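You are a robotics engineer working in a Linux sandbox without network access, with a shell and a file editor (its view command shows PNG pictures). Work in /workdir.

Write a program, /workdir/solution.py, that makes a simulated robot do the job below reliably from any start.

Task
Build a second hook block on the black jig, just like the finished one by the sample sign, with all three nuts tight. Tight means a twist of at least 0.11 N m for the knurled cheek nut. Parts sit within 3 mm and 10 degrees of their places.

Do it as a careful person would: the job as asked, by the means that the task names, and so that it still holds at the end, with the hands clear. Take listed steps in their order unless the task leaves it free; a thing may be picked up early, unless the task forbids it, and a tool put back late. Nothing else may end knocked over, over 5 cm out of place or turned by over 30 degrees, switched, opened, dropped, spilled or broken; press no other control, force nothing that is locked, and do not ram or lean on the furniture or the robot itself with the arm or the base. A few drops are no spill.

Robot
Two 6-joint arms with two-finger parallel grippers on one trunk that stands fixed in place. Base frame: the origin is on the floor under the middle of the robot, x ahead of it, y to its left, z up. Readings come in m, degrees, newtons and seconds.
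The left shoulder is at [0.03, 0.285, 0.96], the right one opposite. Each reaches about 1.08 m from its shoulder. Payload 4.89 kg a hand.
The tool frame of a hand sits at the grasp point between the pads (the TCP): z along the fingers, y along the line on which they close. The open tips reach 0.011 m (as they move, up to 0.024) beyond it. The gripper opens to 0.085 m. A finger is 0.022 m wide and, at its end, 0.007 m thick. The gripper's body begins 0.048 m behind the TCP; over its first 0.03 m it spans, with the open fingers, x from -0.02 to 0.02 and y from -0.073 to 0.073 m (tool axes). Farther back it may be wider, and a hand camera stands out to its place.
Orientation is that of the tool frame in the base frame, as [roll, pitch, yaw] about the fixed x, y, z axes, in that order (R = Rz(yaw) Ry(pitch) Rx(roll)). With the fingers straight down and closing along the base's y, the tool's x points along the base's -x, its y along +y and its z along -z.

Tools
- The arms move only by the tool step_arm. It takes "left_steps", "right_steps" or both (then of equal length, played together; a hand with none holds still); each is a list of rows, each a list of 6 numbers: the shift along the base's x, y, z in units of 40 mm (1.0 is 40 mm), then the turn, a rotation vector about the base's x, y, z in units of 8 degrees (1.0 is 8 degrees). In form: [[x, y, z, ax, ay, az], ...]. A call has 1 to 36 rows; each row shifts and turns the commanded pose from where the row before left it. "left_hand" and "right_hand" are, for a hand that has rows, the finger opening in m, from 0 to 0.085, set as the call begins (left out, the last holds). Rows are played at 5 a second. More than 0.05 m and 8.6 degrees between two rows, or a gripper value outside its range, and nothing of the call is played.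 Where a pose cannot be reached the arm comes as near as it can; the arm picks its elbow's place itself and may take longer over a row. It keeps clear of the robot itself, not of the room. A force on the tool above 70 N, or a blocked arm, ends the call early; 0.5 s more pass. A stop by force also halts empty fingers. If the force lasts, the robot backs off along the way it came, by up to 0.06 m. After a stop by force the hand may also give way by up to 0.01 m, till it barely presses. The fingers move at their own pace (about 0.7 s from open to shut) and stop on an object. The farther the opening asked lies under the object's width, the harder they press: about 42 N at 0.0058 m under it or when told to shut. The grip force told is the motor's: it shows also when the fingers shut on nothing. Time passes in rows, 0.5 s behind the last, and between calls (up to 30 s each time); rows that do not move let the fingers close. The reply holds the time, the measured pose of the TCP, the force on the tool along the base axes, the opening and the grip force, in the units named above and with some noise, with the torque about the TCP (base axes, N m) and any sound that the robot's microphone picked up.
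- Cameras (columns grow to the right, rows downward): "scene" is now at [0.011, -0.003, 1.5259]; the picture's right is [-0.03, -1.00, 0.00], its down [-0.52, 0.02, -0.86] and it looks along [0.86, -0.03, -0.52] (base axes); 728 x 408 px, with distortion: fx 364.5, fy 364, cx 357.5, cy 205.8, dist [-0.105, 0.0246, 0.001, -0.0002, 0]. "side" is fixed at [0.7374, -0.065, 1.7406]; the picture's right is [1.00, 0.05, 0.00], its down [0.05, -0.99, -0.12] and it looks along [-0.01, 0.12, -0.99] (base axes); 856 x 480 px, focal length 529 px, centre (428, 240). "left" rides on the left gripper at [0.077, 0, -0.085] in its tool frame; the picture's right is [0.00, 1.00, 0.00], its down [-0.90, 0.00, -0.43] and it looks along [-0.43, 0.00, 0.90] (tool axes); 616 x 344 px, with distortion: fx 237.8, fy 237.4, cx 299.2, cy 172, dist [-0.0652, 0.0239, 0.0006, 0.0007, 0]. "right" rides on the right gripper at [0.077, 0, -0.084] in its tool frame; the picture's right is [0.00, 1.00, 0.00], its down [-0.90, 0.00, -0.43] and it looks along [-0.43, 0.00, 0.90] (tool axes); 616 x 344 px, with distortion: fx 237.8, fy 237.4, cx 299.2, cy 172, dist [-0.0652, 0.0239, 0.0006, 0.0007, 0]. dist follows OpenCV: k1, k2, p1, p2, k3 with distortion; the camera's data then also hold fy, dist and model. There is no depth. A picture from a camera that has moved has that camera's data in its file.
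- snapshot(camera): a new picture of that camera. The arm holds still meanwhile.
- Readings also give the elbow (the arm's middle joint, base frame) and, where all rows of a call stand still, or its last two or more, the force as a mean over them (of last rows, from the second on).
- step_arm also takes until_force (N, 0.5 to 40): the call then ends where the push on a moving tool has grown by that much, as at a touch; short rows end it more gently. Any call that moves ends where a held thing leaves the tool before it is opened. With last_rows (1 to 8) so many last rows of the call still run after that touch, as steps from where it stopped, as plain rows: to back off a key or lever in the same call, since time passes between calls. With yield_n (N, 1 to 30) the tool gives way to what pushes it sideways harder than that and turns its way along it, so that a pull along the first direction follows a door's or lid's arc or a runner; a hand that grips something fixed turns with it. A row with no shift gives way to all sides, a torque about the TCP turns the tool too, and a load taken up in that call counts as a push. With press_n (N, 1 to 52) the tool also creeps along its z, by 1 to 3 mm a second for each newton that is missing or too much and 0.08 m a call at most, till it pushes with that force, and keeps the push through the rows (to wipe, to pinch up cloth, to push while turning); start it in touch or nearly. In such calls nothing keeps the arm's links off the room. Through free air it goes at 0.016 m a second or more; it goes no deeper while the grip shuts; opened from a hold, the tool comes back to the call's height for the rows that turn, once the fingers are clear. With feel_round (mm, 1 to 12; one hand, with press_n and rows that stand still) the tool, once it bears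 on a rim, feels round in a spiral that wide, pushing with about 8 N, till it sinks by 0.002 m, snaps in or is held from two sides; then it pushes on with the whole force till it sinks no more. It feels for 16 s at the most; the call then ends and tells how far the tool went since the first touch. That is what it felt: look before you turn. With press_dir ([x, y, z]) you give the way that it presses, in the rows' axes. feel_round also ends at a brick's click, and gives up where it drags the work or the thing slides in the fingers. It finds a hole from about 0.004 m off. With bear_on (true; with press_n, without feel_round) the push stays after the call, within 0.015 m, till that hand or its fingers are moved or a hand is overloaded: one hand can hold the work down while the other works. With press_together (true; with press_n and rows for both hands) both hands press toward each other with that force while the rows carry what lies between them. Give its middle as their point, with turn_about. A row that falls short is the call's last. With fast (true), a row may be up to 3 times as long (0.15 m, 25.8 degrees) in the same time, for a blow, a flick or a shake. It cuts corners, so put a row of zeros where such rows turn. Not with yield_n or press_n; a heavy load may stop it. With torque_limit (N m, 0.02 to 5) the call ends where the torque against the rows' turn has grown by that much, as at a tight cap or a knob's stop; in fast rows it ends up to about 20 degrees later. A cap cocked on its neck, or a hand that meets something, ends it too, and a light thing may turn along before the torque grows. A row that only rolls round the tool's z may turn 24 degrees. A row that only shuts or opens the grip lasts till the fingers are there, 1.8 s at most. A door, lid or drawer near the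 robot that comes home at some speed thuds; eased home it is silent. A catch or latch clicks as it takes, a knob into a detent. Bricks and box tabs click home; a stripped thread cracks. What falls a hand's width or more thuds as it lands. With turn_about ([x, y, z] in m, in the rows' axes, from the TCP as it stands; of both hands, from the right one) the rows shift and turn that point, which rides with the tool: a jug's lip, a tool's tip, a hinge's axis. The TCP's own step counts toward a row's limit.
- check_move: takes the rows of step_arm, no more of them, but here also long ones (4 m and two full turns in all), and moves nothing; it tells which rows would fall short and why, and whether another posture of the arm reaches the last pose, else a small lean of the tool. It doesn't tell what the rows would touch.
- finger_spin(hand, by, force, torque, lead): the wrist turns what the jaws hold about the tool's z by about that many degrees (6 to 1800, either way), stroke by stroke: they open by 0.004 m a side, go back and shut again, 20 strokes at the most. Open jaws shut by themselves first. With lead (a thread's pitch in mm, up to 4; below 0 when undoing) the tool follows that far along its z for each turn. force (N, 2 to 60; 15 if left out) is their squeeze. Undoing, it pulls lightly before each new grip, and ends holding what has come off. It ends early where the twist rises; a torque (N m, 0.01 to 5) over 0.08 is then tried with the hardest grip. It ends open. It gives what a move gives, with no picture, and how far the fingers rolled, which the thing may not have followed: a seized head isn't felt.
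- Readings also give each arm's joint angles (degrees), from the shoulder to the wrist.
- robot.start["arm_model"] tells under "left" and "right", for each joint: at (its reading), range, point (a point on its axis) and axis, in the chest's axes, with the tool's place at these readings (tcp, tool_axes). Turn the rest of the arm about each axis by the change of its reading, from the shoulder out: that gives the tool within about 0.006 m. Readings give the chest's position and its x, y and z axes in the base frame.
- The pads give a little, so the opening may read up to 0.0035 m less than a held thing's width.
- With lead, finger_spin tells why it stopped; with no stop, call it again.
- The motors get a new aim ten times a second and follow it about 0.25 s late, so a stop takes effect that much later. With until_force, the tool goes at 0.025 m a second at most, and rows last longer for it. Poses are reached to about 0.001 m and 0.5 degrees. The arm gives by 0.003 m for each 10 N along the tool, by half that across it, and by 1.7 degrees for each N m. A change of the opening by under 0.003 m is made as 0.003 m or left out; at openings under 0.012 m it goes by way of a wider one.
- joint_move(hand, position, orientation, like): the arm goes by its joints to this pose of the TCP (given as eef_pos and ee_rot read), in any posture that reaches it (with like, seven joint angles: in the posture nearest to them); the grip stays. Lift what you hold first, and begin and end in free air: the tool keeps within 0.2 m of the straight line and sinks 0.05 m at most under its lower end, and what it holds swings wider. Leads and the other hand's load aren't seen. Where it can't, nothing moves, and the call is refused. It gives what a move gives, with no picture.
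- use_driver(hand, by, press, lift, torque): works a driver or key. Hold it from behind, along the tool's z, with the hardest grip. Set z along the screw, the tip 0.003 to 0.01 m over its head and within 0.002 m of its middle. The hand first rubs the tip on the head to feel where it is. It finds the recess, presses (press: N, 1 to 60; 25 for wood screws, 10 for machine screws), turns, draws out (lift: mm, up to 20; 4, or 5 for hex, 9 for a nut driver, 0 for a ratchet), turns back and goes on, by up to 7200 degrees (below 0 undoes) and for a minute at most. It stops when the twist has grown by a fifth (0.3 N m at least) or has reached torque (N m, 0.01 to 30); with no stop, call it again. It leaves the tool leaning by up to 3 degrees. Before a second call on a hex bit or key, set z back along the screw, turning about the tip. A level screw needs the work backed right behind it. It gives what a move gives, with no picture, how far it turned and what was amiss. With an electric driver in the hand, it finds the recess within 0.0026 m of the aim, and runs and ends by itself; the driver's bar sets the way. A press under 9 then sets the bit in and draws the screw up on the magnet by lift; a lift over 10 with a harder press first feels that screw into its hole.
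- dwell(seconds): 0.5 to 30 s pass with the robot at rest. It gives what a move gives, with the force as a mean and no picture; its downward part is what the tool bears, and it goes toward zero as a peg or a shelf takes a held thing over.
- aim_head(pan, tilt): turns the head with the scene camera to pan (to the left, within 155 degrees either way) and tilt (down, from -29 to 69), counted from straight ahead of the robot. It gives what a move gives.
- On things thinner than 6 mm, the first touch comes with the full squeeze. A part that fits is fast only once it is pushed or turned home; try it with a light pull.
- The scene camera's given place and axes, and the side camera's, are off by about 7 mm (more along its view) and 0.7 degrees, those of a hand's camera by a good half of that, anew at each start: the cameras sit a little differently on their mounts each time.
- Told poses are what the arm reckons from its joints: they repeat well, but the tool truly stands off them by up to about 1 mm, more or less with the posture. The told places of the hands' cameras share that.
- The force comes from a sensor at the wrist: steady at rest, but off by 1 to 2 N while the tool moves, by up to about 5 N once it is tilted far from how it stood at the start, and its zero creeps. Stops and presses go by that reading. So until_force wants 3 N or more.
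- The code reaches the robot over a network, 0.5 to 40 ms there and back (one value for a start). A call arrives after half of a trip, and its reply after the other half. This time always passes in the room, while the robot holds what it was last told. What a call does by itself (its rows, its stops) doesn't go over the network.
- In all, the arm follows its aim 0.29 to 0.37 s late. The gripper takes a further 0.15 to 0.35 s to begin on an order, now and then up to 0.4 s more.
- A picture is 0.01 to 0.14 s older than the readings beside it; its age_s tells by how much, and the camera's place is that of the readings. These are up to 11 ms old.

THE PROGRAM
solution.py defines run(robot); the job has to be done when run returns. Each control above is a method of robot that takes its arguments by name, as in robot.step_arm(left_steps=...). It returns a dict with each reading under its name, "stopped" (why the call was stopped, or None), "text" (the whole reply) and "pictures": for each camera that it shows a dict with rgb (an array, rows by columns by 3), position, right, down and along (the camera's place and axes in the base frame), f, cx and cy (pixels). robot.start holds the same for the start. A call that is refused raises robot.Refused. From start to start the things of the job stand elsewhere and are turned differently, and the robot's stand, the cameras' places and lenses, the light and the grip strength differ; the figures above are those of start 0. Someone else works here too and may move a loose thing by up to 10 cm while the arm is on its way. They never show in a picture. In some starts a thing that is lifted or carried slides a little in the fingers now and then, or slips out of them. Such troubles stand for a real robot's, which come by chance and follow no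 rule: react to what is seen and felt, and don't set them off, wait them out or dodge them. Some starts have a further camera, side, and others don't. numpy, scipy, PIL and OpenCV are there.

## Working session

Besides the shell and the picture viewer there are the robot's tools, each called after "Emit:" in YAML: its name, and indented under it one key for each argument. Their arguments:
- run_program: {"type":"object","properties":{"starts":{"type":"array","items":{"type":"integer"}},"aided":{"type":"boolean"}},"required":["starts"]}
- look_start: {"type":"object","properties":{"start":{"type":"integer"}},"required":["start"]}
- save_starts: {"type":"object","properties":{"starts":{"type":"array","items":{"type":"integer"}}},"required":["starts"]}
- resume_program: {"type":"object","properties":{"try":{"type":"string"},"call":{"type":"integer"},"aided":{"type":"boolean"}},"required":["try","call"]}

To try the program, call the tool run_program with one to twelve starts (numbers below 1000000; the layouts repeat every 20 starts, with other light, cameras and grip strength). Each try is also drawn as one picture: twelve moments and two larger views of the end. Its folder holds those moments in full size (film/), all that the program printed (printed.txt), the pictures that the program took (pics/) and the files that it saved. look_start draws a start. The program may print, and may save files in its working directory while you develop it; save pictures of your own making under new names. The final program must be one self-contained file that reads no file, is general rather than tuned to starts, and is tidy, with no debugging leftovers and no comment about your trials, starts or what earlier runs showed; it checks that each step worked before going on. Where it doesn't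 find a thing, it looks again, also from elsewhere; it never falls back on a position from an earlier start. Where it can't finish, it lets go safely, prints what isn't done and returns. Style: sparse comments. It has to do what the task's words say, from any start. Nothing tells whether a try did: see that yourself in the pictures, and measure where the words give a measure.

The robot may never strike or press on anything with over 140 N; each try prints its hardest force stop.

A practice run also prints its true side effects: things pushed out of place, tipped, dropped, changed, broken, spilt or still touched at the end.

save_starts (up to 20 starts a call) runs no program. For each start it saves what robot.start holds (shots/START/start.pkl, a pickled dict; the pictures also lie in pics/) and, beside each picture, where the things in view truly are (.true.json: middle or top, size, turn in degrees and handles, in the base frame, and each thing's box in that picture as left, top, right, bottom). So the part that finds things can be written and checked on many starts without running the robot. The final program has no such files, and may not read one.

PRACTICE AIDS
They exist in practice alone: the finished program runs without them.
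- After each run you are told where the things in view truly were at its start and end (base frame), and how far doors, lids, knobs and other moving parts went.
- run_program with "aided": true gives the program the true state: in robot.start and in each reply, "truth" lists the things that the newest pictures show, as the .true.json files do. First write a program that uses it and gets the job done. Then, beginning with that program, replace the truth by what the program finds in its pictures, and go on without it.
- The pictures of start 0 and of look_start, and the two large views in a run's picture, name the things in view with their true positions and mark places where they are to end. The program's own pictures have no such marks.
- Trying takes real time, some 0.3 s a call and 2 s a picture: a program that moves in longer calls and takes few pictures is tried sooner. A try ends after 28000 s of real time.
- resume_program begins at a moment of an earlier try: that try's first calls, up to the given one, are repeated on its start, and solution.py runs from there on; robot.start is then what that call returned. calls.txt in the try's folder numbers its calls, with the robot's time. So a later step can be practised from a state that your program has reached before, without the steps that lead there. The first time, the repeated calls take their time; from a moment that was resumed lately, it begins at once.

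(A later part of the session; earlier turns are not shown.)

```bash
cd /workdir; ls dev dev/old; wc -l dev/p*.py; cat dev/build.sh; cat dev/p6_job.py
```

```text
dev:
base.py
build.sh
calls.py
cfg.py
ex1.py
ex2.py
ex3.py
ex4.py
ex5.py
exbear.py
exdrop.py
exflat.py
exhard.py
exjig.py
exlog.py
exorder.py
exprobe.py
exprobe2.py
exprof.py
extight.py
extip.py
exundo.py
exundo2.py
final.py
geo.py
lg.py
mkresume.py
mont.py
off.py
old
p1_head.py
p2_shapes.py
p3_vision.py
p4_arm.py
p5_plan.py
p6_job.py
presses.py
prof.py
puts.py
rec.py
replay.py
resume.py
tight.py
undo.py

dev/old:
final_a.py
p1_head.py
p2_shapes.py
p3_vision.py
p4_arm.py
p5_plan.py
p6_job.py
v15
v16
v19
v25
v31
   57 dev/p1_head.py
  132 dev/p2_shapes.py
  309 dev/p3_vision.py
  199 dev/p4_arm.py
  130 dev/p5_plan.py
  798 dev/p6_job.py
   17 dev/presses.py
   15 dev/prof.py
   14 dev/puts.py
 1671 total
#!/bin/bash
cd /workdir/dev; cat p1_head.py p2_shapes.py p3_vision.py p4_arm.py "$@" rec.py > ../solution.py
# ---------------------------------------------------------------- the job

ATTEMPTS = 10
OVERVIEWS = ((700, 0), (560, 0), (820, -200), (820, 200), (600, -300), (600, 300))
TOURS = ((0, 0, 115), (45, 25, 130), (-45, -25, 130))
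CARRYING = 18.0  # a row's length with a part in the fingers
SEATED = 1.5  # a nut no higher than this over its seat may already bear on the cheek
# A nut's twist in N m: it bears on the cheek; the least accepted; aimed at in a grip; aimed at under a press.
SNUG, ENOUGH, FIRM, TIGHT = 0.07, 0.125, 0.16, 0.21


class Thing:
    """A loose part; raised is its height over the bench, tilt the pitch and roll of one that is not level."""

    def __init__(self, kind, pose, raised, tilt, blocked):
        self.kind, self.pose = kind, np.array(pose, float)
        self.raised, self.tilt, self.blocked = raised, np.array(tilt), blocked

    @property
    def is_low(self):
        """So low an edge is only caught by the corners of leaning fingers that stand on the bench."""
        return self.raised + self.kind.grip < -1

    def penalty(self, yaw):
        """Grips near one at which the fingers met something are avoided."""
        handle = point_on(self.pose, self.kind.handle)
        return sum(30 * np.cos(np.radians(yaw - other)) ** 2
                   for place, other in self.blocked if apart(place, handle) < 10)


class Hold:
    """A part in the fingers, and the place it was taken from."""

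    def __init__(self, arm, kind, pose, lean):
        self.arm, self.kind, self.origin, self.lean = arm, kind, pose.copy(), lean
        self.offset = (pose[:3] - arm.tcp) @ arm.axes
        self.twist = pose[3] - arm.yaw
        self.seen = self.offset

    def pose(self):
        return np.r_[self.arm.tcp + self.arm.axes @ self.offset, self.arm.yaw + self.twist]

    def hand_at(self, pose, up=0.0):
        """TCP, yaw and lean that bring the part to up over pose."""
        yaw = pose[3] - self.twist
        return pose[:3] + up * UP - tool_axes(yaw, self.lean) @ self.offset, yaw, self.lean


class Tightening:
    """A hand's work on the nut whose seat is at centre."""

    def __init__(self, stroke, centre):
        self.arm, self.lean, self.first, self.last = stroke
        self.centre, self.yaws, self.idle = centre, np.linspace(self.last, self.first, 3), []
        for yaw in self.yaws:
            self.arm.move(self.on_top(yaw) + 13 * UP, yaw, self.lean, stride=20, opening=12)
            self.idle.append(self.arm.twist(centre, 5))
        dbg('idle', np.array(self.idle) * 10)

    def on_top(self, yaw):
        height = NUT_HEIGHT + finger_drop(12, self.lean)
        return self.centre + height * UP + corner_offset(self.lean) * heading(yaw)

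    def twist(self):
        idle = np.interp(self.arm.yaw, self.yaws, self.idle)
        twist = self.arm.twist(self.centre) - idle
        return self.arm.twist(self.centre, 3) - idle if twist > ENOUGH - 0.01 else twist

    def touch(self):
        """Sets the finger tips on the nut; gives its height over its seat."""
        arm, tcp = self.arm, self.on_top(self.first) + 9 * UP
        arm.move(tcp + 4 * UP, self.first, self.lean, stride=20, opening=12)
        arm.move(tcp, self.first, self.lean, stride=4, until_force=5)
        arm.home_in(tcp, self.first, self.lean)
        arm.sink(14, 4, 1)
        dbg('nut top', arm.lowest - self.centre[2] - NUT_HEIGHT, arm.tcp - tcp, arm.reading('wrist_force'))
        return arm.lowest - self.centre[2] - NUT_HEIGHT

    def press(self):
        """Turns the nut by the tips that bear on it, which twists harder than a grip; gives the last twist."""
        arm, felt = self.arm, [0.0]
        with suppress(Slipped):
            for force in range(24, 41, 2):
                way = arm.axes[:, 2] - UP
                arm.orbit(-7.5, corner_offset(self.lean), press_n=force,
                          press_dir=(way / np.linalg.norm(way)).tolist())
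                felt.append(self.twist())
                dbg('press', felt[-1] * 10, arm.reading('wrist_force'), arm.tcp - self.on_top(arm.yaw))
                if felt[-1] > TIGHT or arm.yaw < self.last + 7 or apart(arm.tcp, self.on_top(arm.yaw)) > 5.5:
                    break
        arm.lift_off(self.on_top(self.first)[2] + 5)
        return felt[-1]

    def spin(self, gap):
        """Runs the nut down between the fingers till they slip on it; gives the twist reached."""
        arm, radius, felt = self.arm, overhang(self.lean), [0.0]
        tcp = gripping(NUT, np.r_[self.centre, 0], self.first, self.lean) + 1.2 * UP
        free = 360 * max(gap - SEATED, 0) / PITCH

        def turning():
            return felt[-1] < FIRM and sum(twist > SNUG for twist in felt) < 20 and free > -1200

        arm.move(tcp + 20 * UP, self.first, self.lean, opening=NUT.width + 8)
        arm.move(tcp, self.first, self.lean, stride=4, until_force=5)
        while turning():
            arm.orbit(self.first - arm.yaw, radius)
            arm.home_in(tcp, self.first, self.lean)
            arm.jaws(NUT.width - 8)
            if not arm.holds(NUT):
                raise Trouble("the nut is not between the fingers")
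            while turning() and arm.yaw > self.last + 4:
                step = min(max(free, 5 if max(felt[-3:]) > SNUG else 12), arm.yaw - self.last)
                arm.orbit(-step, radius)
                free -= step
                felt.append(self.twist())
                dbg('spin', round(step), felt[-1] * 10, arm.width, arm.reading('grip_force'), arm.reading('wrist_force'), arm.tcp - tcp)
            arm.jaws(NUT.width + 8)
        arm.move(arm.tcp + 20 * UP)
        return max(felt[-20:])


class Job:
    def __init__(self, robot):
        self.rig = Rig(robot)
        self.jig = self.site = self.sample = self.rest = self.active = self.hold = self.offered = None
        self.loose, self.done, self.first_views = [], [], []
        self.known, self.tried, self.blocked, self.touches = [], [], [], []
        self.twists, self.counted, self.surveys, self.stale, self.relaid = {}, set(), 0, True, False

    # ------------------------------------------------------------ what is where

    @property
    def bench(self):
        return self.jig[2] - JIG_HEIGHT

    @property
    def safe_height(self):
        return self.jig[2] + PIN_TIP + 10

    def seat_pose(self, seat):
        return np.r_[point_on(self.jig, seat.along, up=seat.height), self.jig[3]]

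    def things(self, kind):
        return [thing for thing in self.loose if thing.kind is kind]

    def wanted(self, kind):
        return sum(seat.kind is kind and seat not in self.done for seat in SEATS)

    def blocks(self, without=None):
        blocks = placed_blocks(JIG_BLOCKS, self.jig)
        for known, pose in ((SAMPLE.blocks, self.sample), (REST_BLOCKS, self.rest)):
            if pose is not None:
                blocks += placed_blocks(known, pose)
        for seat in self.done:
            blocks += placed_blocks(seat.kind.blocks, self.seat_pose(seat))
        for thing in self.loose:
            if thing is not without:
                blocks += placed_blocks(thing.kind.blocks, thing.pose)
        return blocks

    def free_spots(self, margin, blocks):
        """Places on the bench, amid the things seen so far, that have margin of room round them."""
        hull = cv2.convexHull(np.float32([self.jig[:2], self.sample[:2], *self.known]))
        spots = [np.r_[point_on(self.jig, along, across, -JIG_HEIGHT), 0]
                 for along in range(-250, 251, 20) for across in range(-160, 41, 20)]
        spots = [spot for spot in spots if room_at(spot, blocks) > margin
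                 and cv2.pointPolygonTest(hull, (float(spot[0]), float(spot[1])), True) > 0]
        if not spots:
            raise Trouble("no free spot of the bench was seen")
        return spots

    def handy_spots(self, margin, blocks):
        """The free spots, those that both arms reach best first."""
        spots = self.free_spots(margin, blocks)
        return sorted(spots, key=lambda spot: max(apart(spot, arm.foot) for arm in self.rig.arms))

    def outline(self):
        """The jig's edges as seen from above, with the parts that are on it."""
        lines = JIG.lines
        for seat in self.done:
            cover = placed_blocks(seat.kind.blocks, np.array([seat.along, 0, seat.height, 0]))
            lines = np.vstack([lines[gaps(lines, cover) >= 0],
                               shifted(seat.kind.shape, seat.along, seat.height).lines])
        return shape([lines])

    def screens(self, over=0.0):
        """Drums for the parts on the jig that stand higher than over and hide what is behind them."""
        drums = [(seat.along + along + x, 0, radius + 0.5, seat.height + (7 if radius > 12 and top > 8 else 0),
                  seat.height + top) for seat in self.done for along, length, _, radius, top in seat.kind.blocks
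                 for x in np.linspace(-length, length, int(length / 4) + 1)]
        return np.array([drum for drum in drums if drum[4] > over]).reshape(-1, 5)

    # ------------------------------------------------------------ getting about

    def rise(self, arm):
        if self.jig is not None and arm.lowest < self.safe_height - 6:
            arm.move(arm.tcp + (self.safe_height - arm.lowest) * UP, stride=20)

    def park(self, arm):
        self.rise(arm)
        arm.move(np.array([430.0, 380 * arm.side, 1020]), 180, 0)

    def travel(self, arm, tcp, yaw, lean, opening=None):
        if self.active is not arm:
            self.park(self.rig.left if arm is self.rig.right else self.rig.right)
            self.active = arm
        self.rise(arm)
        arm.move(arm.drawn_in(tcp, yaw, lean), yaw, lean, CARRYING if self.hold else 40, opening=opening)

    def nearest_arm(self, point):
        return min(self.rig.arms, key=lambda arm: apart(arm.foot, point))

    def look_down(self, arm, point, height, yaw, lean=0, opening=None, back=70.0):
        """A picture from over point, with the TCP at that height and the fingers out of the way."""
        slant = np.radians(lean)
        back = (back - (height - point[2]) * np.sin(slant)) / np.cos(slant)
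        self.travel(arm, np.r_[point[:2], height] - back * heading(yaw), yaw, lean, opening)
        return arm.look()

    def look_from(self, point, turn, opening=85):
        arm = self.nearest_arm(point)
        self.jig[2] = arm.bench + JIG_HEIGHT
        return self.look_down(arm, point, self.jig[2] + 75, arm.swing(point) + 180 + turn, 0, opening, 50)

    # ------------------------------------------------------------ finding

    def find_jig(self):
        model = self.outline()
        height, doubt = (775.0, 50) if self.sample is None else (self.jig[2], 0)
        for spot in OVERVIEWS:
            arm = self.nearest_arm(spot)
            self.travel(arm, np.r_[spot, 1020.0], 180, 0, opening=85)
            view = arm.look()
            if self.sample is not None:
                view.mask(placed(SAMPLE_SHAPE.lines, self.sample))
            rough = best_of(matches(view, model, view.ahead(z), 330, np.arange(0, 360, 4.0), 2.5)[0]
                            for z in around(height, doubt, 25))
            sight = (rough.pose[:3] - view.eye) / (rough.pose[2] - view.eye[2])
            match = best_of(matches(view, model, rough.pose[:3] + up * sight, 8, around(rough.pose[3], 4), 1.2)[0]
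                            for up in around(0, 0.72 * doubt, 6))
            dbg('find_jig', rough.pose, rough.support, match.pose, match.support)
            if match.support > 0.48:
                self.jig = match.pose
                return
        raise Trouble("the jig was not found")

    def calibrate(self, arm):
        """Looks at the bare jig from several sides to learn how the hand's camera really sits."""
        views, poses = [], []
        for turn, lean, ahead in ((0, 15, 10), (-70, 0, 20), (0, 0, 60), (70, 0, 20), (0, 0, 0)):
            yaw = arm.swing(self.jig) + 180 + turn
            self.travel(arm, self.jig[:3] - ahead * heading(yaw) + 80 * UP, yaw, lean, opening=85)
            arm.mount = np.zeros(6)
            view = arm.look()
            rough = best_of(matches(view, JIG, self.jig + (0, 0, dz, 0), 25, around(self.jig[3], 3), 1.0)[0]
                            for dz in around(0, 15, 5))
            found = fit([view], JIG, rough.pose, (0, 1, 2, 3), (4, 3, 2, 1.25))
            dbg('cal', rough.pose, rough.support, found.pose, found.support)
            if found.support > 0.5:
                views.append(view)
                poses.append(found.pose)
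        if len(views) < 4 or np.ptp(poses, axis=0)[:2].max() > 20:
            raise Trouble("the jig is not where it was seen")
        arm.mount, self.jig = fit_mount(views, poses)
        arm.bench, arm.sightings = self.bench, (views, poses)
        dbg('seen mount', arm.name, arm.mount, self.jig)

    def prepare(self):
        self.find_jig()
        for arm in self.rig.arms:
            if arm.bench is None:
                self.calibrate(arm)

    def feel_bench(self, arm):
        """Touches a free spot of the bench, which settles the camera's place along the fingers."""
        if self.stale:
            self.survey()
        spot = min(self.free_spots(36, self.blocks()), key=lambda spot: (
            any(apart(spot, touch) <= 30 for touch in self.touches),
            apart(spot, self.jig) + 10 * max(0, arm.posture(spot[:3] + 90 * UP, 180)[0] - 770)))
        yaw, tcp = arm.swing(spot) + 180, np.r_[spot[:2], arm.bench + finger_reach(20)]
        self.travel(arm, tcp + (self.safe_height - self.bench) * UP, yaw, 0, opening=20)
        arm.move(tcp + 7 * UP, stride=5, until_force=5)
        touched = arm.sink(16, 3, 1)
        known = abs(arm.lowest - arm.bench) < 2 or any(abs(arm.lowest - touch[2]) < 1 for touch in self.touches)
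        self.touches.append(np.r_[spot[:2], arm.lowest])
        if not (touched and known):
            raise Trouble("the bench was not felt where it was seen")
        arm.bench = arm.lowest
        mount, jig = fit_mount(*arm.sightings, arm.bench + JIG_HEIGHT)
        for view in self.first_views:
            if view.mount is arm.mount:
< truncated lines 365-582 >
...:
            thing.kind = grip
            plan = best_transfer(self.rig.arms, thing, goals, not to_rest, blocks, self.safe_height)
            ways += [(plan.cost + abs(grip.handle) / 5, plan, grip)] if plan else []
        if not ways:
            raise Trouble(f"the {kind.name} is out of reach")
        _, plan, thing.kind = min(ways, key=lambda way: way[0])
        dbg('stage', plan.cost, plan.grasp.arm.name, plan.grasp[1:], plan.goal, thing.kind.handle, thing.kind.width, thing.kind.grip)
        self.pick(thing, plan.grasp)
        self.set_down(plan.goal)
        return self.note(kind, plan.goal)

    def find_tipped(self, kind):
        """Looks for a round part on its side where the bench has changed since the first look."""
        views, lies, places = self.tour(*TOURS[0]), LIES[kind.name], []
        for place, change in changes(self.first_views, views, np.r_[self.site[:2], self.bench + 8]):
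            nearest = nearest_views(views, kind.shape, np.r_[place, 0])
            if nearest and room_at(place, self.blocks()) > 3:
                pose, support = best_of(fit_tipped(nearest, lie, place - 8 * UP) for lie in lies)
                places.append(Fit(pose, support + 1.5 * change - self.doubt(pose)))
                dbg('candidate', pose, support, change)
        for place, _ in sorted(places, key=lambda each: -each.support)[:3]:
            close = [self.look_from(place, turn) for turn in (-70, 70, 0)]
            dbg('close look', place)
            found, lie = max(((fit_tipped(close, lie, np.r_[place[:2], self.bench]), lie) for lie in lies),
                             key=lambda pair: pair[0].support)
            if found.support > 0.42:
                return found.pose, lie
        raise Trouble(f"the {kind.name} was not found")

    def move_wheel(self, kind, grasp, pose, goal, lean, lift):
        """Takes a tipped wheel at pose and sets it down at goal with the hand at that lean."""
        arm, yaw, first = grasp
        tcp = cradling(kind, pose, yaw, first)
        dbg('tipped', arm.name, yaw, first, lean, kind.width, kind.grip, goal)
        self.travel(arm, tcp + (self.safe_height - self.bench) * UP, yaw, first, kind.width + 2 * FINGER_PLAY)
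        arm.move(tcp + 4 * UP, yaw, first, stride=4, until_force=5)
        arm.home_in(tcp + 4 * UP, yaw, first)
        if arm.sink(4, 3, 1):
            arm.move(arm.tcp + UP)
        arm.jaws(kind.width - 8)
        dbg('cradled', arm.width, arm.lowest - arm.bench, arm.tcp - tcp); arm.look()  # dbg
        if not arm.holds(kind):
            raise Trouble(f"the {kind.name} is not gripped well")
        arm.move(tcp + lift * UP, stride=15)
        tcp = cradling(kind, goal, yaw, lean)
        for up in sorted({lift, 10}, reverse=True):
            arm.move(tcp + up * UP, yaw, lean, stride=CARRYING)
        arm.sink(30, 3, 1)
        dbg('leaned', arm.width, arm.lowest - arm.bench); arm.look()  # dbg
        arm.jaws(kind.width + 9)
        self.rise(arm)

    def right(self, kind, pose, lie):
        """Leans a tipped wheel over till it falls flat; one that is hemmed in is first brought out by its faces."""
        dbg('=== right', kind.name, pose)
        hindered = sum(apart(pose, place) < 5 for place in self.tried) % 2
        self.tried.append(pose[:2].copy())
        arms, blocks, lift = self.rig.arms, self.blocks(), self.safe_height - self.bench
        across = kind._replace(grip=-kind.width / 5)
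        way = best_righting(arms, across, pose, blocks, lift)
        if (hindered or not way) and lie.tilt == 90:
            goal = np.r_[self.handy_spots(40, blocks)[0][:2], pose[2:]]
            depths = [kind.width / 4] + [across.grip] * (not hindered)
            grips = [kind._replace(width=2 * lie.shape.drums[0, 4], grip=depth) for depth in depths]
            if retrieval := best_retrieval(arms, grips, pose, goal, blocks, lift):
                grasp, faces = retrieval
                self.move_wheel(faces, grasp, pose, goal, grasp.lean, lift)
                pose, way = goal, best_righting(arms, across, goal, blocks, lift)
        if not way:
            raise Trouble(f"the {kind.name} is out of reach")
        self.move_wheel(across, way[0], pose, pose, way[1], 10)

    def check_hold(self, view):
        """Makes sure that the part has not slid in the fingers, and blanks it out of the view."""
        hold, arm, kind = self.hold, self.hold.arm, self.hold.kind
        held = fit([view], kind.shape, hold.pose(), freedom(kind))
        slide = np.linalg.norm((held.pose[:3] - arm.tcp) @ arm.axes - hold.seen)
        turn = held.pose[3] - hold.pose()[3]
        dbg('held', arm.width, (held.pose[:3] - arm.tcp) @ arm.axes - hold.seen, turn, held.support)
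        if not arm.holds(kind) or held.support < 0.33 or slide > 2 or abs(turn) > 5:
            raise Trouble(f"the {kind.name} has slid in the fingers")
        hold.twist += turn
        lines = kind.shape.lines[:, :3] * (1.1, 1.1, 1)
        view.mask(placed(np.vstack([lines, lines * (1, 1, 0)]), held.pose))

    def put(self, seat, yaw):
        """Lowers the held part onto its pin; where it stops short, it tries a little aside."""
        hold, arm, kind = self.hold, self.hold.arm, seat.kind
        self.jig[2] = arm.bench + JIG_HEIGHT
        goal = np.r_[self.seat_pose(seat)[:3], yaw]
        tcp, hand_yaw, lean = hold.hand_at(goal, self.safe_height - goal[2])
        aside = 60 * heading(hand_yaw + 90) * (kind is CHEEK)
        aside *= np.sign(aside @ (arm.foot - tcp))
        middle = np.r_[(goal[:2] + self.jig[:2]) / 2, self.jig[2] + STACK]
        view = self.look_down(arm, middle + aside, tcp[2], hand_yaw, lean, back=55)
        self.check_hold(view)
        if not self.see_jig(view):
            raise Trouble("the jig is not where it was seen")
        goal = np.r_[self.seat_pose(seat)[:3], yaw if kind.is_round else self.jig[3]]
        arm.move(*hold.hand_at(goal, self.safe_height - goal[2]), stride=CARRYING)
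        # A nut stops on the thread's start; a part well down its pin slides the rest by itself.
        near = 7.3 if kind is NUT else 2.5 if seat.height else 6
        height, self.offered = PIN_TIP + 0.5 - seat.height, seat
        arm.move(*hold.hand_at(goal, height + 2), stride=4, until_force=5)
        for along, across in ((0, 0), (1, 0), (-1, 0), (0, 1), (0, -1), (2, 0), (-2, 0), (1, 1), (1, -1)):
            aim = goal + np.r_[1.1 * arm.axes[:2, :2] @ (along, across), 0, 0]
            arm.home_in(*hold.hand_at(aim, height + 2))
            dbg('over', along, across, (hold.pose()[:3] - goal[:3]) @ arm.axes, wrap(hold.pose()[3] - goal[3]))
            arm.sink(height + 4, 4, 1 if height < 15 else 2)
            height = hold.pose()[2] - goal[2]
            if near < height < PIN_TIP - 4 - seat.height:
                dbg('firm from', height, arm.reading('wrist_force'))
                arm.sink(height + 3, 10, 1)
                height = hold.pose()[2] - goal[2]
            dbg('sunk', height, (hold.pose()[:3] - goal[:3]) @ arm.axes, arm.reading('wrist_force'))
            if height < near:
                break
            arm.move(arm.tcp + 2 * UP)
        else:
            raise Trouble(f"the {seat.name} does not go onto its pin")
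        if seat.height == 0:
            arm.move(arm.tcp + 1.5 * UP)
        self.let_go()

    def install(self, seat):
        kind = seat.kind
        if self.stale or not self.things(kind):
            self.survey()
            if seat is self.offered and len(self.things(kind)) < self.wanted(kind) and self.is_seated(seat):
                return self.done.append(seat)
        if not self.things(kind) and kind.is_round:
            self.right(kind, *self.find_tipped(kind))
            self.survey()
        if not self.things(kind):
            raise Trouble(f"the {kind.name} was not found")

        def plan_for(thing):
            return best_transfer(self.rig.arms, thing, [self.seat_pose(seat)], kind.is_round,
                                 self.blocks(thing), self.safe_height), thing

        # A part that has fallen onto something goes first, as it may be in the way.
        plan, thing = min(map(plan_for, self.things(kind)),
                          key=lambda pair: pair[0].cost - 10 * pair[1].raised if pair[0] else np.inf)
        far = apart(thing.pose, self.nearest_arm(thing.pose).foot) > 900
        if not plan or thing.tilt.any() or far and abs(plan.grasp.lean) > 24:
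            plan, thing = plan_for(self.stage(thing))
        if not plan:
            raise Trouble(f"the {seat.name}'s place is out of reach")
        dbg('=== plan', seat.name, plan.cost, plan.grasp.arm.name, plan.grasp[1:], plan.goal[3] - thing.pose[3])
        self.pick(thing, plan.grasp)
        self.put(seat, plan.goal[3])
        if not self.is_seated(seat, plan.grasp.arm.look()):
            raise Trouble(f"the {seat.name} is not on its pin")
        self.done.append(seat)

    # ------------------------------------------------------------ finishing

    def hook_error(self):
        """How far the hook is swung away from the block's axis."""
        for turn in (0, 60, -60):
            view = self.look_from(point_on(self.jig, HOOK_PIN), turn)
            if self.see_jig(view):
                pose = self.seat_pose(HOOK_SEAT)
                rough = matches(view, BOWL_SHAPE, pose, 1, around(pose[3], 60, 2))[0]
                found = fit([view], BOWL_SHAPE, np.r_[pose[:3], rough.pose[3]], (3,))
                dbg('hook', rough.support, found.pose[3] - pose[3], found.support)
                if found.support > 0.35 and view.shows(HOOK, found.pose):
                    return found.pose[3] - pose[3]
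        raise Trouble("the hook can't be made out")

    def straighten_hook(self, slack):
        """Closes the fingers loosely on the hook's bowl, which swings it into line until its nut is tight."""
        error = self.hook_error()
        if abs(error) < slack:
            return
        bowl = HOOK._replace(width=30, grip=2)
        pose = np.r_[point_on(self.jig, HOOK_PIN + BOWL + 1, up=HOOK_SEAT.height), self.jig[3]]
        blocks = placed_blocks(CHEEK.blocks, self.seat_pose(CHEEK_SEAT))
        way = cheapest((pose_cost(arm, bowl, pose, yaw, lean, blocks, self.safe_height) + abs(lean), arm, yaw, lean)
                       for arm, yaw, lean in product(self.rig.arms, hand_yaws(bowl, pose), LEANS))
        if not way:
            raise Trouble("the hook is out of reach")
        arm, yaw, lean = way
        tcp = gripping(bowl, pose, yaw, lean)
        opening = bowl.width + 10 + 2 * BOWL * abs(np.sin(np.radians(error)))
        self.travel(arm, tcp + (self.safe_height - pose[2]) * UP, yaw, lean, opening)
        arm.move(tcp, yaw, lean, stride=5, until_force=5)
        arm.home_in(tcp, yaw, lean)
        arm.jaws(bowl.width + 1)
        arm.jaws(bowl.width + 10)
        if abs(self.hook_error()) > max(slack, 5):
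            raise Trouble("the hook is askew")

    def tighten(self, seat):
        """Runs a nut down its thread between the fingers and tightens it under their tips."""
        blocks = [block for block in self.blocks() if apart(block, self.seat_pose(seat)) > 1 or block[5] > 12]
        stroke = best_stroke(self.rig.arms, self.seat_pose(seat), blocks, self.safe_height)
        if not stroke:
            raise Trouble(f"the {seat.name} is out of reach")
        arm, lean, first, last = stroke
        dbg('=== stroke', seat.name, arm.name, lean, first, last)
        self.jig[2] = arm.bench + JIG_HEIGHT
        view = self.look_down(arm, self.seat_pose(seat), self.jig[2] + 75, (first + last) / 2, lean, 12, 55)
        if not self.see_jig(view):
            raise Trouble("the jig is not where it was seen")
        work = Tightening(stroke, self.seat_pose(seat)[:3])
        for _ in range(4):
            gap = work.touch()
            if gap < -3:
                self.done.remove(seat)
                raise Trouble(f"the {seat.name} is not on its pin")
            if gap > SEATED:
                work.spin(gap)
            elif (twist := work.press()) > FIRM or (twist := work.spin(gap)) > ENOUGH:
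                dbg('TIGHT', seat.name)
                self.twists[seat.name] = twist
                return self.rise(arm)
        raise Trouble(f"the {seat.name} does not get tight")

    def complete(self, seat):
        self.twists.pop(seat.name, None)
        if seat not in self.done:
            self.install(seat)
        if seat.kind is NUT and SPIN:
            self.tighten(seat)

    def recover(self):
        """Frees the hand, putting back what it holds, and looks at the jig anew."""
        self.stale = True
        if self.hold and self.hold.arm.holds(self.hold.kind):
            self.set_down(self.hold.origin)
        self.hold = None
        if self.active:
            if self.active.reading("grip_force") > 5:
                self.active.jaws(self.active.width + 9)
            self.rise(self.active)
        if all(arm.bench for arm in self.rig.arms):
            self.check_jig()

    def insist(self, step, *arguments, attempts=ATTEMPTS):
        for attempt in range(attempts):
            try:
                if attempt:
                    self.recover()
                return step(*arguments)
            except Trouble as trouble:
                dbg('!!! TROUBLE', trouble, self.active.tcp, self.active.width)
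                self.active.look()  # dbg
                if attempt == attempts - 1:
                    raise
                print("Trying again:", trouble)

    def build(self):
        self.insist(self.prepare)
        for arm in self.rig.arms:
            self.insist(self.feel_bench, arm)
        for seat in SEATS + NUT_SEATS[:-1]:
            if seat in NUT_SEATS[::2] and seat not in self.done:
                with suppress(Trouble):  # the hook is judged at the end
                    self.insist(self.straighten_hook, 3.5, attempts=3)
            self.insist(self.complete, seat)
        self.insist(self.straighten_hook, 7, attempts=2)

    def withdraw(self):
        try:
            if self.hold and self.hold.arm.holds(self.hold.kind):
                self.set_down(self.hold.origin)
        finally:
            if self.active:
                if self.active.reading("grip_force") > 5:
                    self.active.jaws(self.active.width + 9)
                self.park(self.active)


def run(robot):
    job, faults = Job(robot), []
    for step in (job.build, job.withdraw):
        try:
            step()
        except Exception as fault:
            faults.append(str(fault))
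            dbg(_tb.format_exc())
    left = [f"{seat.name} not fitted" for seat in SEATS if seat not in job.done]
    left += [f"{seat.name} not tight" for seat in job.done if seat.kind is NUT and seat.name not in job.twists]
    if faults:
        print("Not finished:", "; ".join(faults + left))
    else:
        print("The hook block is built:", ", ".join(f"{nut} at {twist:.2f} N m" for nut, twist in job.twists.items()))
```

```bash
cd /workdir; cat dev/exbear.py; cat dev/p1_head.py; cat dev/final.py
```

```text
SPIN = True
SEATS[6:] = [SEATS[8], SEATS[7], SEATS[6]]
NUT_SEATS[:] = SEATS[6:]
def _note(self, label):
    arm = self.arm
    for cam in (arm.name, 'scene'):
        arm.rig.call('snapshot', camera=cam); T = arm.rig.state['truth']
        N = [t for t in T if 'cheek nut' in t['name'] and apart(1000 * np.array(t['centre']), self.centre) < 10]
        if N: break
    if not N: return '?'
    y0 = _Y0.setdefault(self.name, N[0]['yaw'])
    d = f"{(y0 - N[0]['yaw'] + 30) % 360 - 30:.0f}"
    if label: dbg('X', self.name[:4], label, 'd', d, ''.join(str(t.get('tilt')) for t in sorted(T, key=lambda t: t['name']) if t['name'] in ('front cheek', 'red hook')))
    return d
_Y0 = {}
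def _take(self, yaw, shut=12):
    arm = self.arm
    tcp = gripping(NUT, np.r_[self.centre, 0], yaw, self.lean) + 1.2 * UP
    arm.move(tcp + 20 * UP, yaw, self.lean, opening=28); arm.move(tcp, yaw, self.lean, stride=4, until_force=5)
    arm.home_in(tcp, yaw, self.lean)
def _turn(self, angle, limit):
    arm, radius = self.arm, overhang(self.lean)
    count = int(abs(angle) / 3) + 1
    yaws = arm.yaw + angle * np.arange(count + 1) / count
    rows = [list(map(float, np.r_[radius * (heading(b) - heading(a)) / 40, 0, 0, (b - a) / 8])) for a, b in zip(yaws, yaws[1:])]
    r = arm.rig.call('step_arm', **{f'{arm.name}_steps': rows}, torque_limit=limit)
    if r['stopped'] and not _Y0.get('said'): _Y0['said'] = 1; dbg('X text', r['stopped'])
    return bool(r['stopped'])
def _ladder(self, way, limits, label, angle=18):
    arm = self.arm; out = []
    _take(self, self.first if way < 0 else self.last)
    for limit in limits:
        arm.jaws(12); g = arm.reading('grip_force'); hit = _turn(self, way * angle, limit); t = self.twist()
        if limit == limits[-1] and way < 0 and not _Y0.get('shut'):
            _Y0['shut'] = 1; arm.jaws(0); arm.play([STILL] * 3); dbg('X shut', float(g), float(arm.reading('grip_force')))
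        arm.jaws(28); out.append(f"{100 * limit:.0f}{'+' if hit else '-'}{100 * t:.0f}" + (f'@{_note(self, 0)}' if way > 0 else ''))
    arm.move(arm.tcp + 20 * UP); _note(self, label + ' ' + ' '.join(out))
def _bear(self, force):
    arm = self.arm; out = []
    for _ in range(2):
        _take(self, self.first); arm.sink(5, 3, 1); low = arm.lowest - self.centre[2]
        arm.jaws(12)
        with suppress(Slipped):
            for k in range(3):
                way = arm.axes[:, 2] - UP
                arm.orbit(-min(30, arm.yaw - self.last), overhang(self.lean), press_n=force, press_dir=(way / np.linalg.norm(way)).tolist())
                f = arm.reading('wrist_force'); out.append(f'{100 * self.twist():.0f}({np.hypot(*f[:2]):.0f},{f[2]:.0f})')
        arm.play([np.r_[UP * 3 / 40, 0, 0, 0]] * 5 + [STILL] * 2, 28); arm.move(np.r_[arm.tcp[:2], self.on_top(self.first)[2] + 10])
        out.append(f'[{low:.1f} d{_note(self, 0)}]')
    _note(self, 'bear ' + ' '.join(out))
def _work(self, seat):
    blocks = [b for b in self.blocks() if apart(b, self.seat_pose(seat)) > 1 or b[5] > 12]
    stroke = best_stroke(self.rig.arms, self.seat_pose(seat), blocks, self.safe_height)
    arm, lean, first, last = stroke
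    self.jig[2] = arm.bench + JIG_HEIGHT
    self.see_jig(self.look_down(arm, self.seat_pose(seat), self.jig[2] + 75, (first + last) / 2, lean, 12, 55))
    work = Tightening(stroke, self.seat_pose(seat)[:3]); work.name = seat.name
    return work
def _build(self):
    self.insist(self.prepare)
    for arm in self.rig.arms: self.insist(self.feel_bench, arm)
    for seat in SEATS[:6]: self.insist(self.complete, seat)
    for seat in NUT_SEATS:
        self.insist(self.install, seat)
        w = _work(self, seat); gap = w.touch(); _note(w, f'{w.arm.name} lean {w.lean} gap {gap:.1f}')
        if seat is NUT_SEATS[0]: _ladder(w, -1, (0.03, 0.05, 0.08, 0.11), 'free')
        _note(w, f'spin {w.spin(gap):.2f}')
        _ladder(w, -1, (0.11, 0.14, 0.18), 'on')
        _bear(w, 40); self.rise(w.arm)
    for seat in NUT_SEATS:
        w = _work(self, seat); _ladder(w, -1, (0.11, 0.14, 0.18), 'again'); _bear(w, 40); self.rise(w.arm)
    for seat in NUT_SEATS[::-1]:
        w = _work(self, seat); _note(w, f'gap {w.touch():.1f}'); _ladder(w, 1, (0.08, 0.11, 0.14, 0.18, 0.24), 'UNDO', 12); self.rise(w.arm)
Job.build = _build
"""Builds a hook block on the jig: sheaves, spacers, hook, front cheek and three nuts.

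Lengths are in mm and angles in degrees. A thing's pose is [x, y, z of its underside, yaw].
"""
from collections import namedtuple
from contextlib import suppress
from itertools import product

import cv2
import numpy as np
from scipy.optimize import least_squares
from scipy.spatial.transform import Rotation

UP = np.array([0.0, 0.0, 1.0])


class Trouble(Exception):
    """A step that did not work."""


class Slipped(Trouble):
    """The fingers lost what they held or bore on."""


def heading(angle):
    return np.array([np.cos(np.radians(angle)), np.sin(np.radians(angle)), 0.0])


def bearing(vector):
    return np.degrees(np.arctan2(vector[1], vector[0]))


def wrap(angle):
    return (angle + 180.0) % 360.0 - 180.0


def turned(angle):
    return np.column_stack([heading(angle), heading(angle + 90), UP])


def apart(a, b):
    return np.hypot(a[0] - b[0], a[1] - b[1])


def point_on(pose, along, across=0.0, up=0.0):
    return pose[:3] + turned(pose[3]) @ (along, across, up)


def attitude(pose):
    """The pose's axes; pitch and roll may follow its yaw."""
    return Rotation.from_euler("ZYX", pose[3:], degrees=True).as_matrix() if len(pose) > 4 else turned(pose[3])


def placed(points, pose):
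    return points[:, :3] @ attitude(pose).T + pose[:3]


import re,ast
s=''.join(open(f'/workdir/dev/{p}.py').read() for p in ('p1_head','p2_shapes','p3_vision','p4_arm','p5_plan','p6_job'))
s='\n'.join(l for l in s.split('\n') if 'dbg(' not in l and not l.endswith('# dbg')).replace(' and SPIN','')
s=re.sub(r'\n{4,}','\n\n\n',s).rstrip()+'\n'
open('/workdir/solution.py','w').write(s)
t=ast.parse(s)
for i,l in enumerate(s.split('\n'),1):
    if len(l)>120: print('long',i,len(l),l.strip()[:60])
words=re.findall(r'[A-Za-z_]\w*',s)
from collections import Counter
c=Counter(words)
for n in ast.walk(t):
    if isinstance(n,(ast.FunctionDef,ast.ClassDef)) and c[n.name]<2 and n.name not in('run',): print('unused',n.name)
    if isinstance(n,ast.FunctionDef):
        st={x.id for x in ast.walk(n) if isinstance(x,ast.Name) and isinstance(x.ctx,ast.Store)}|{a.arg for a in n.args.args}
        ld={x.id for x in ast.walk(n) if isinstance(x,ast.Name) and isinstance(x.ctx,ast.Load)}
        if st-ld-{'_','self'}: print('unused in',n.name,st-ld-{'_','self'})
for n in t.body:
    if isinstance(n,ast.Assign):
        for x in ast.walk(n):
            if isinstance(x,ast.Name) and isinstance(x.ctx,ast.Store) and c[x.id]<2: print('unused',x.id)
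attrs=Counter(x.attr for x in ast.walk(t) if isinstance(x,ast.Attribute) and isinstance(x.ctx,ast.Load))
for x in ast.walk(t):
    if isinstance(x,ast.Attribute) and isinstance(x.ctx,ast.Store) and not attrs[x.attr]: print('unused attr',x.attr)
print(len(s.split('\n')),'lines')
```

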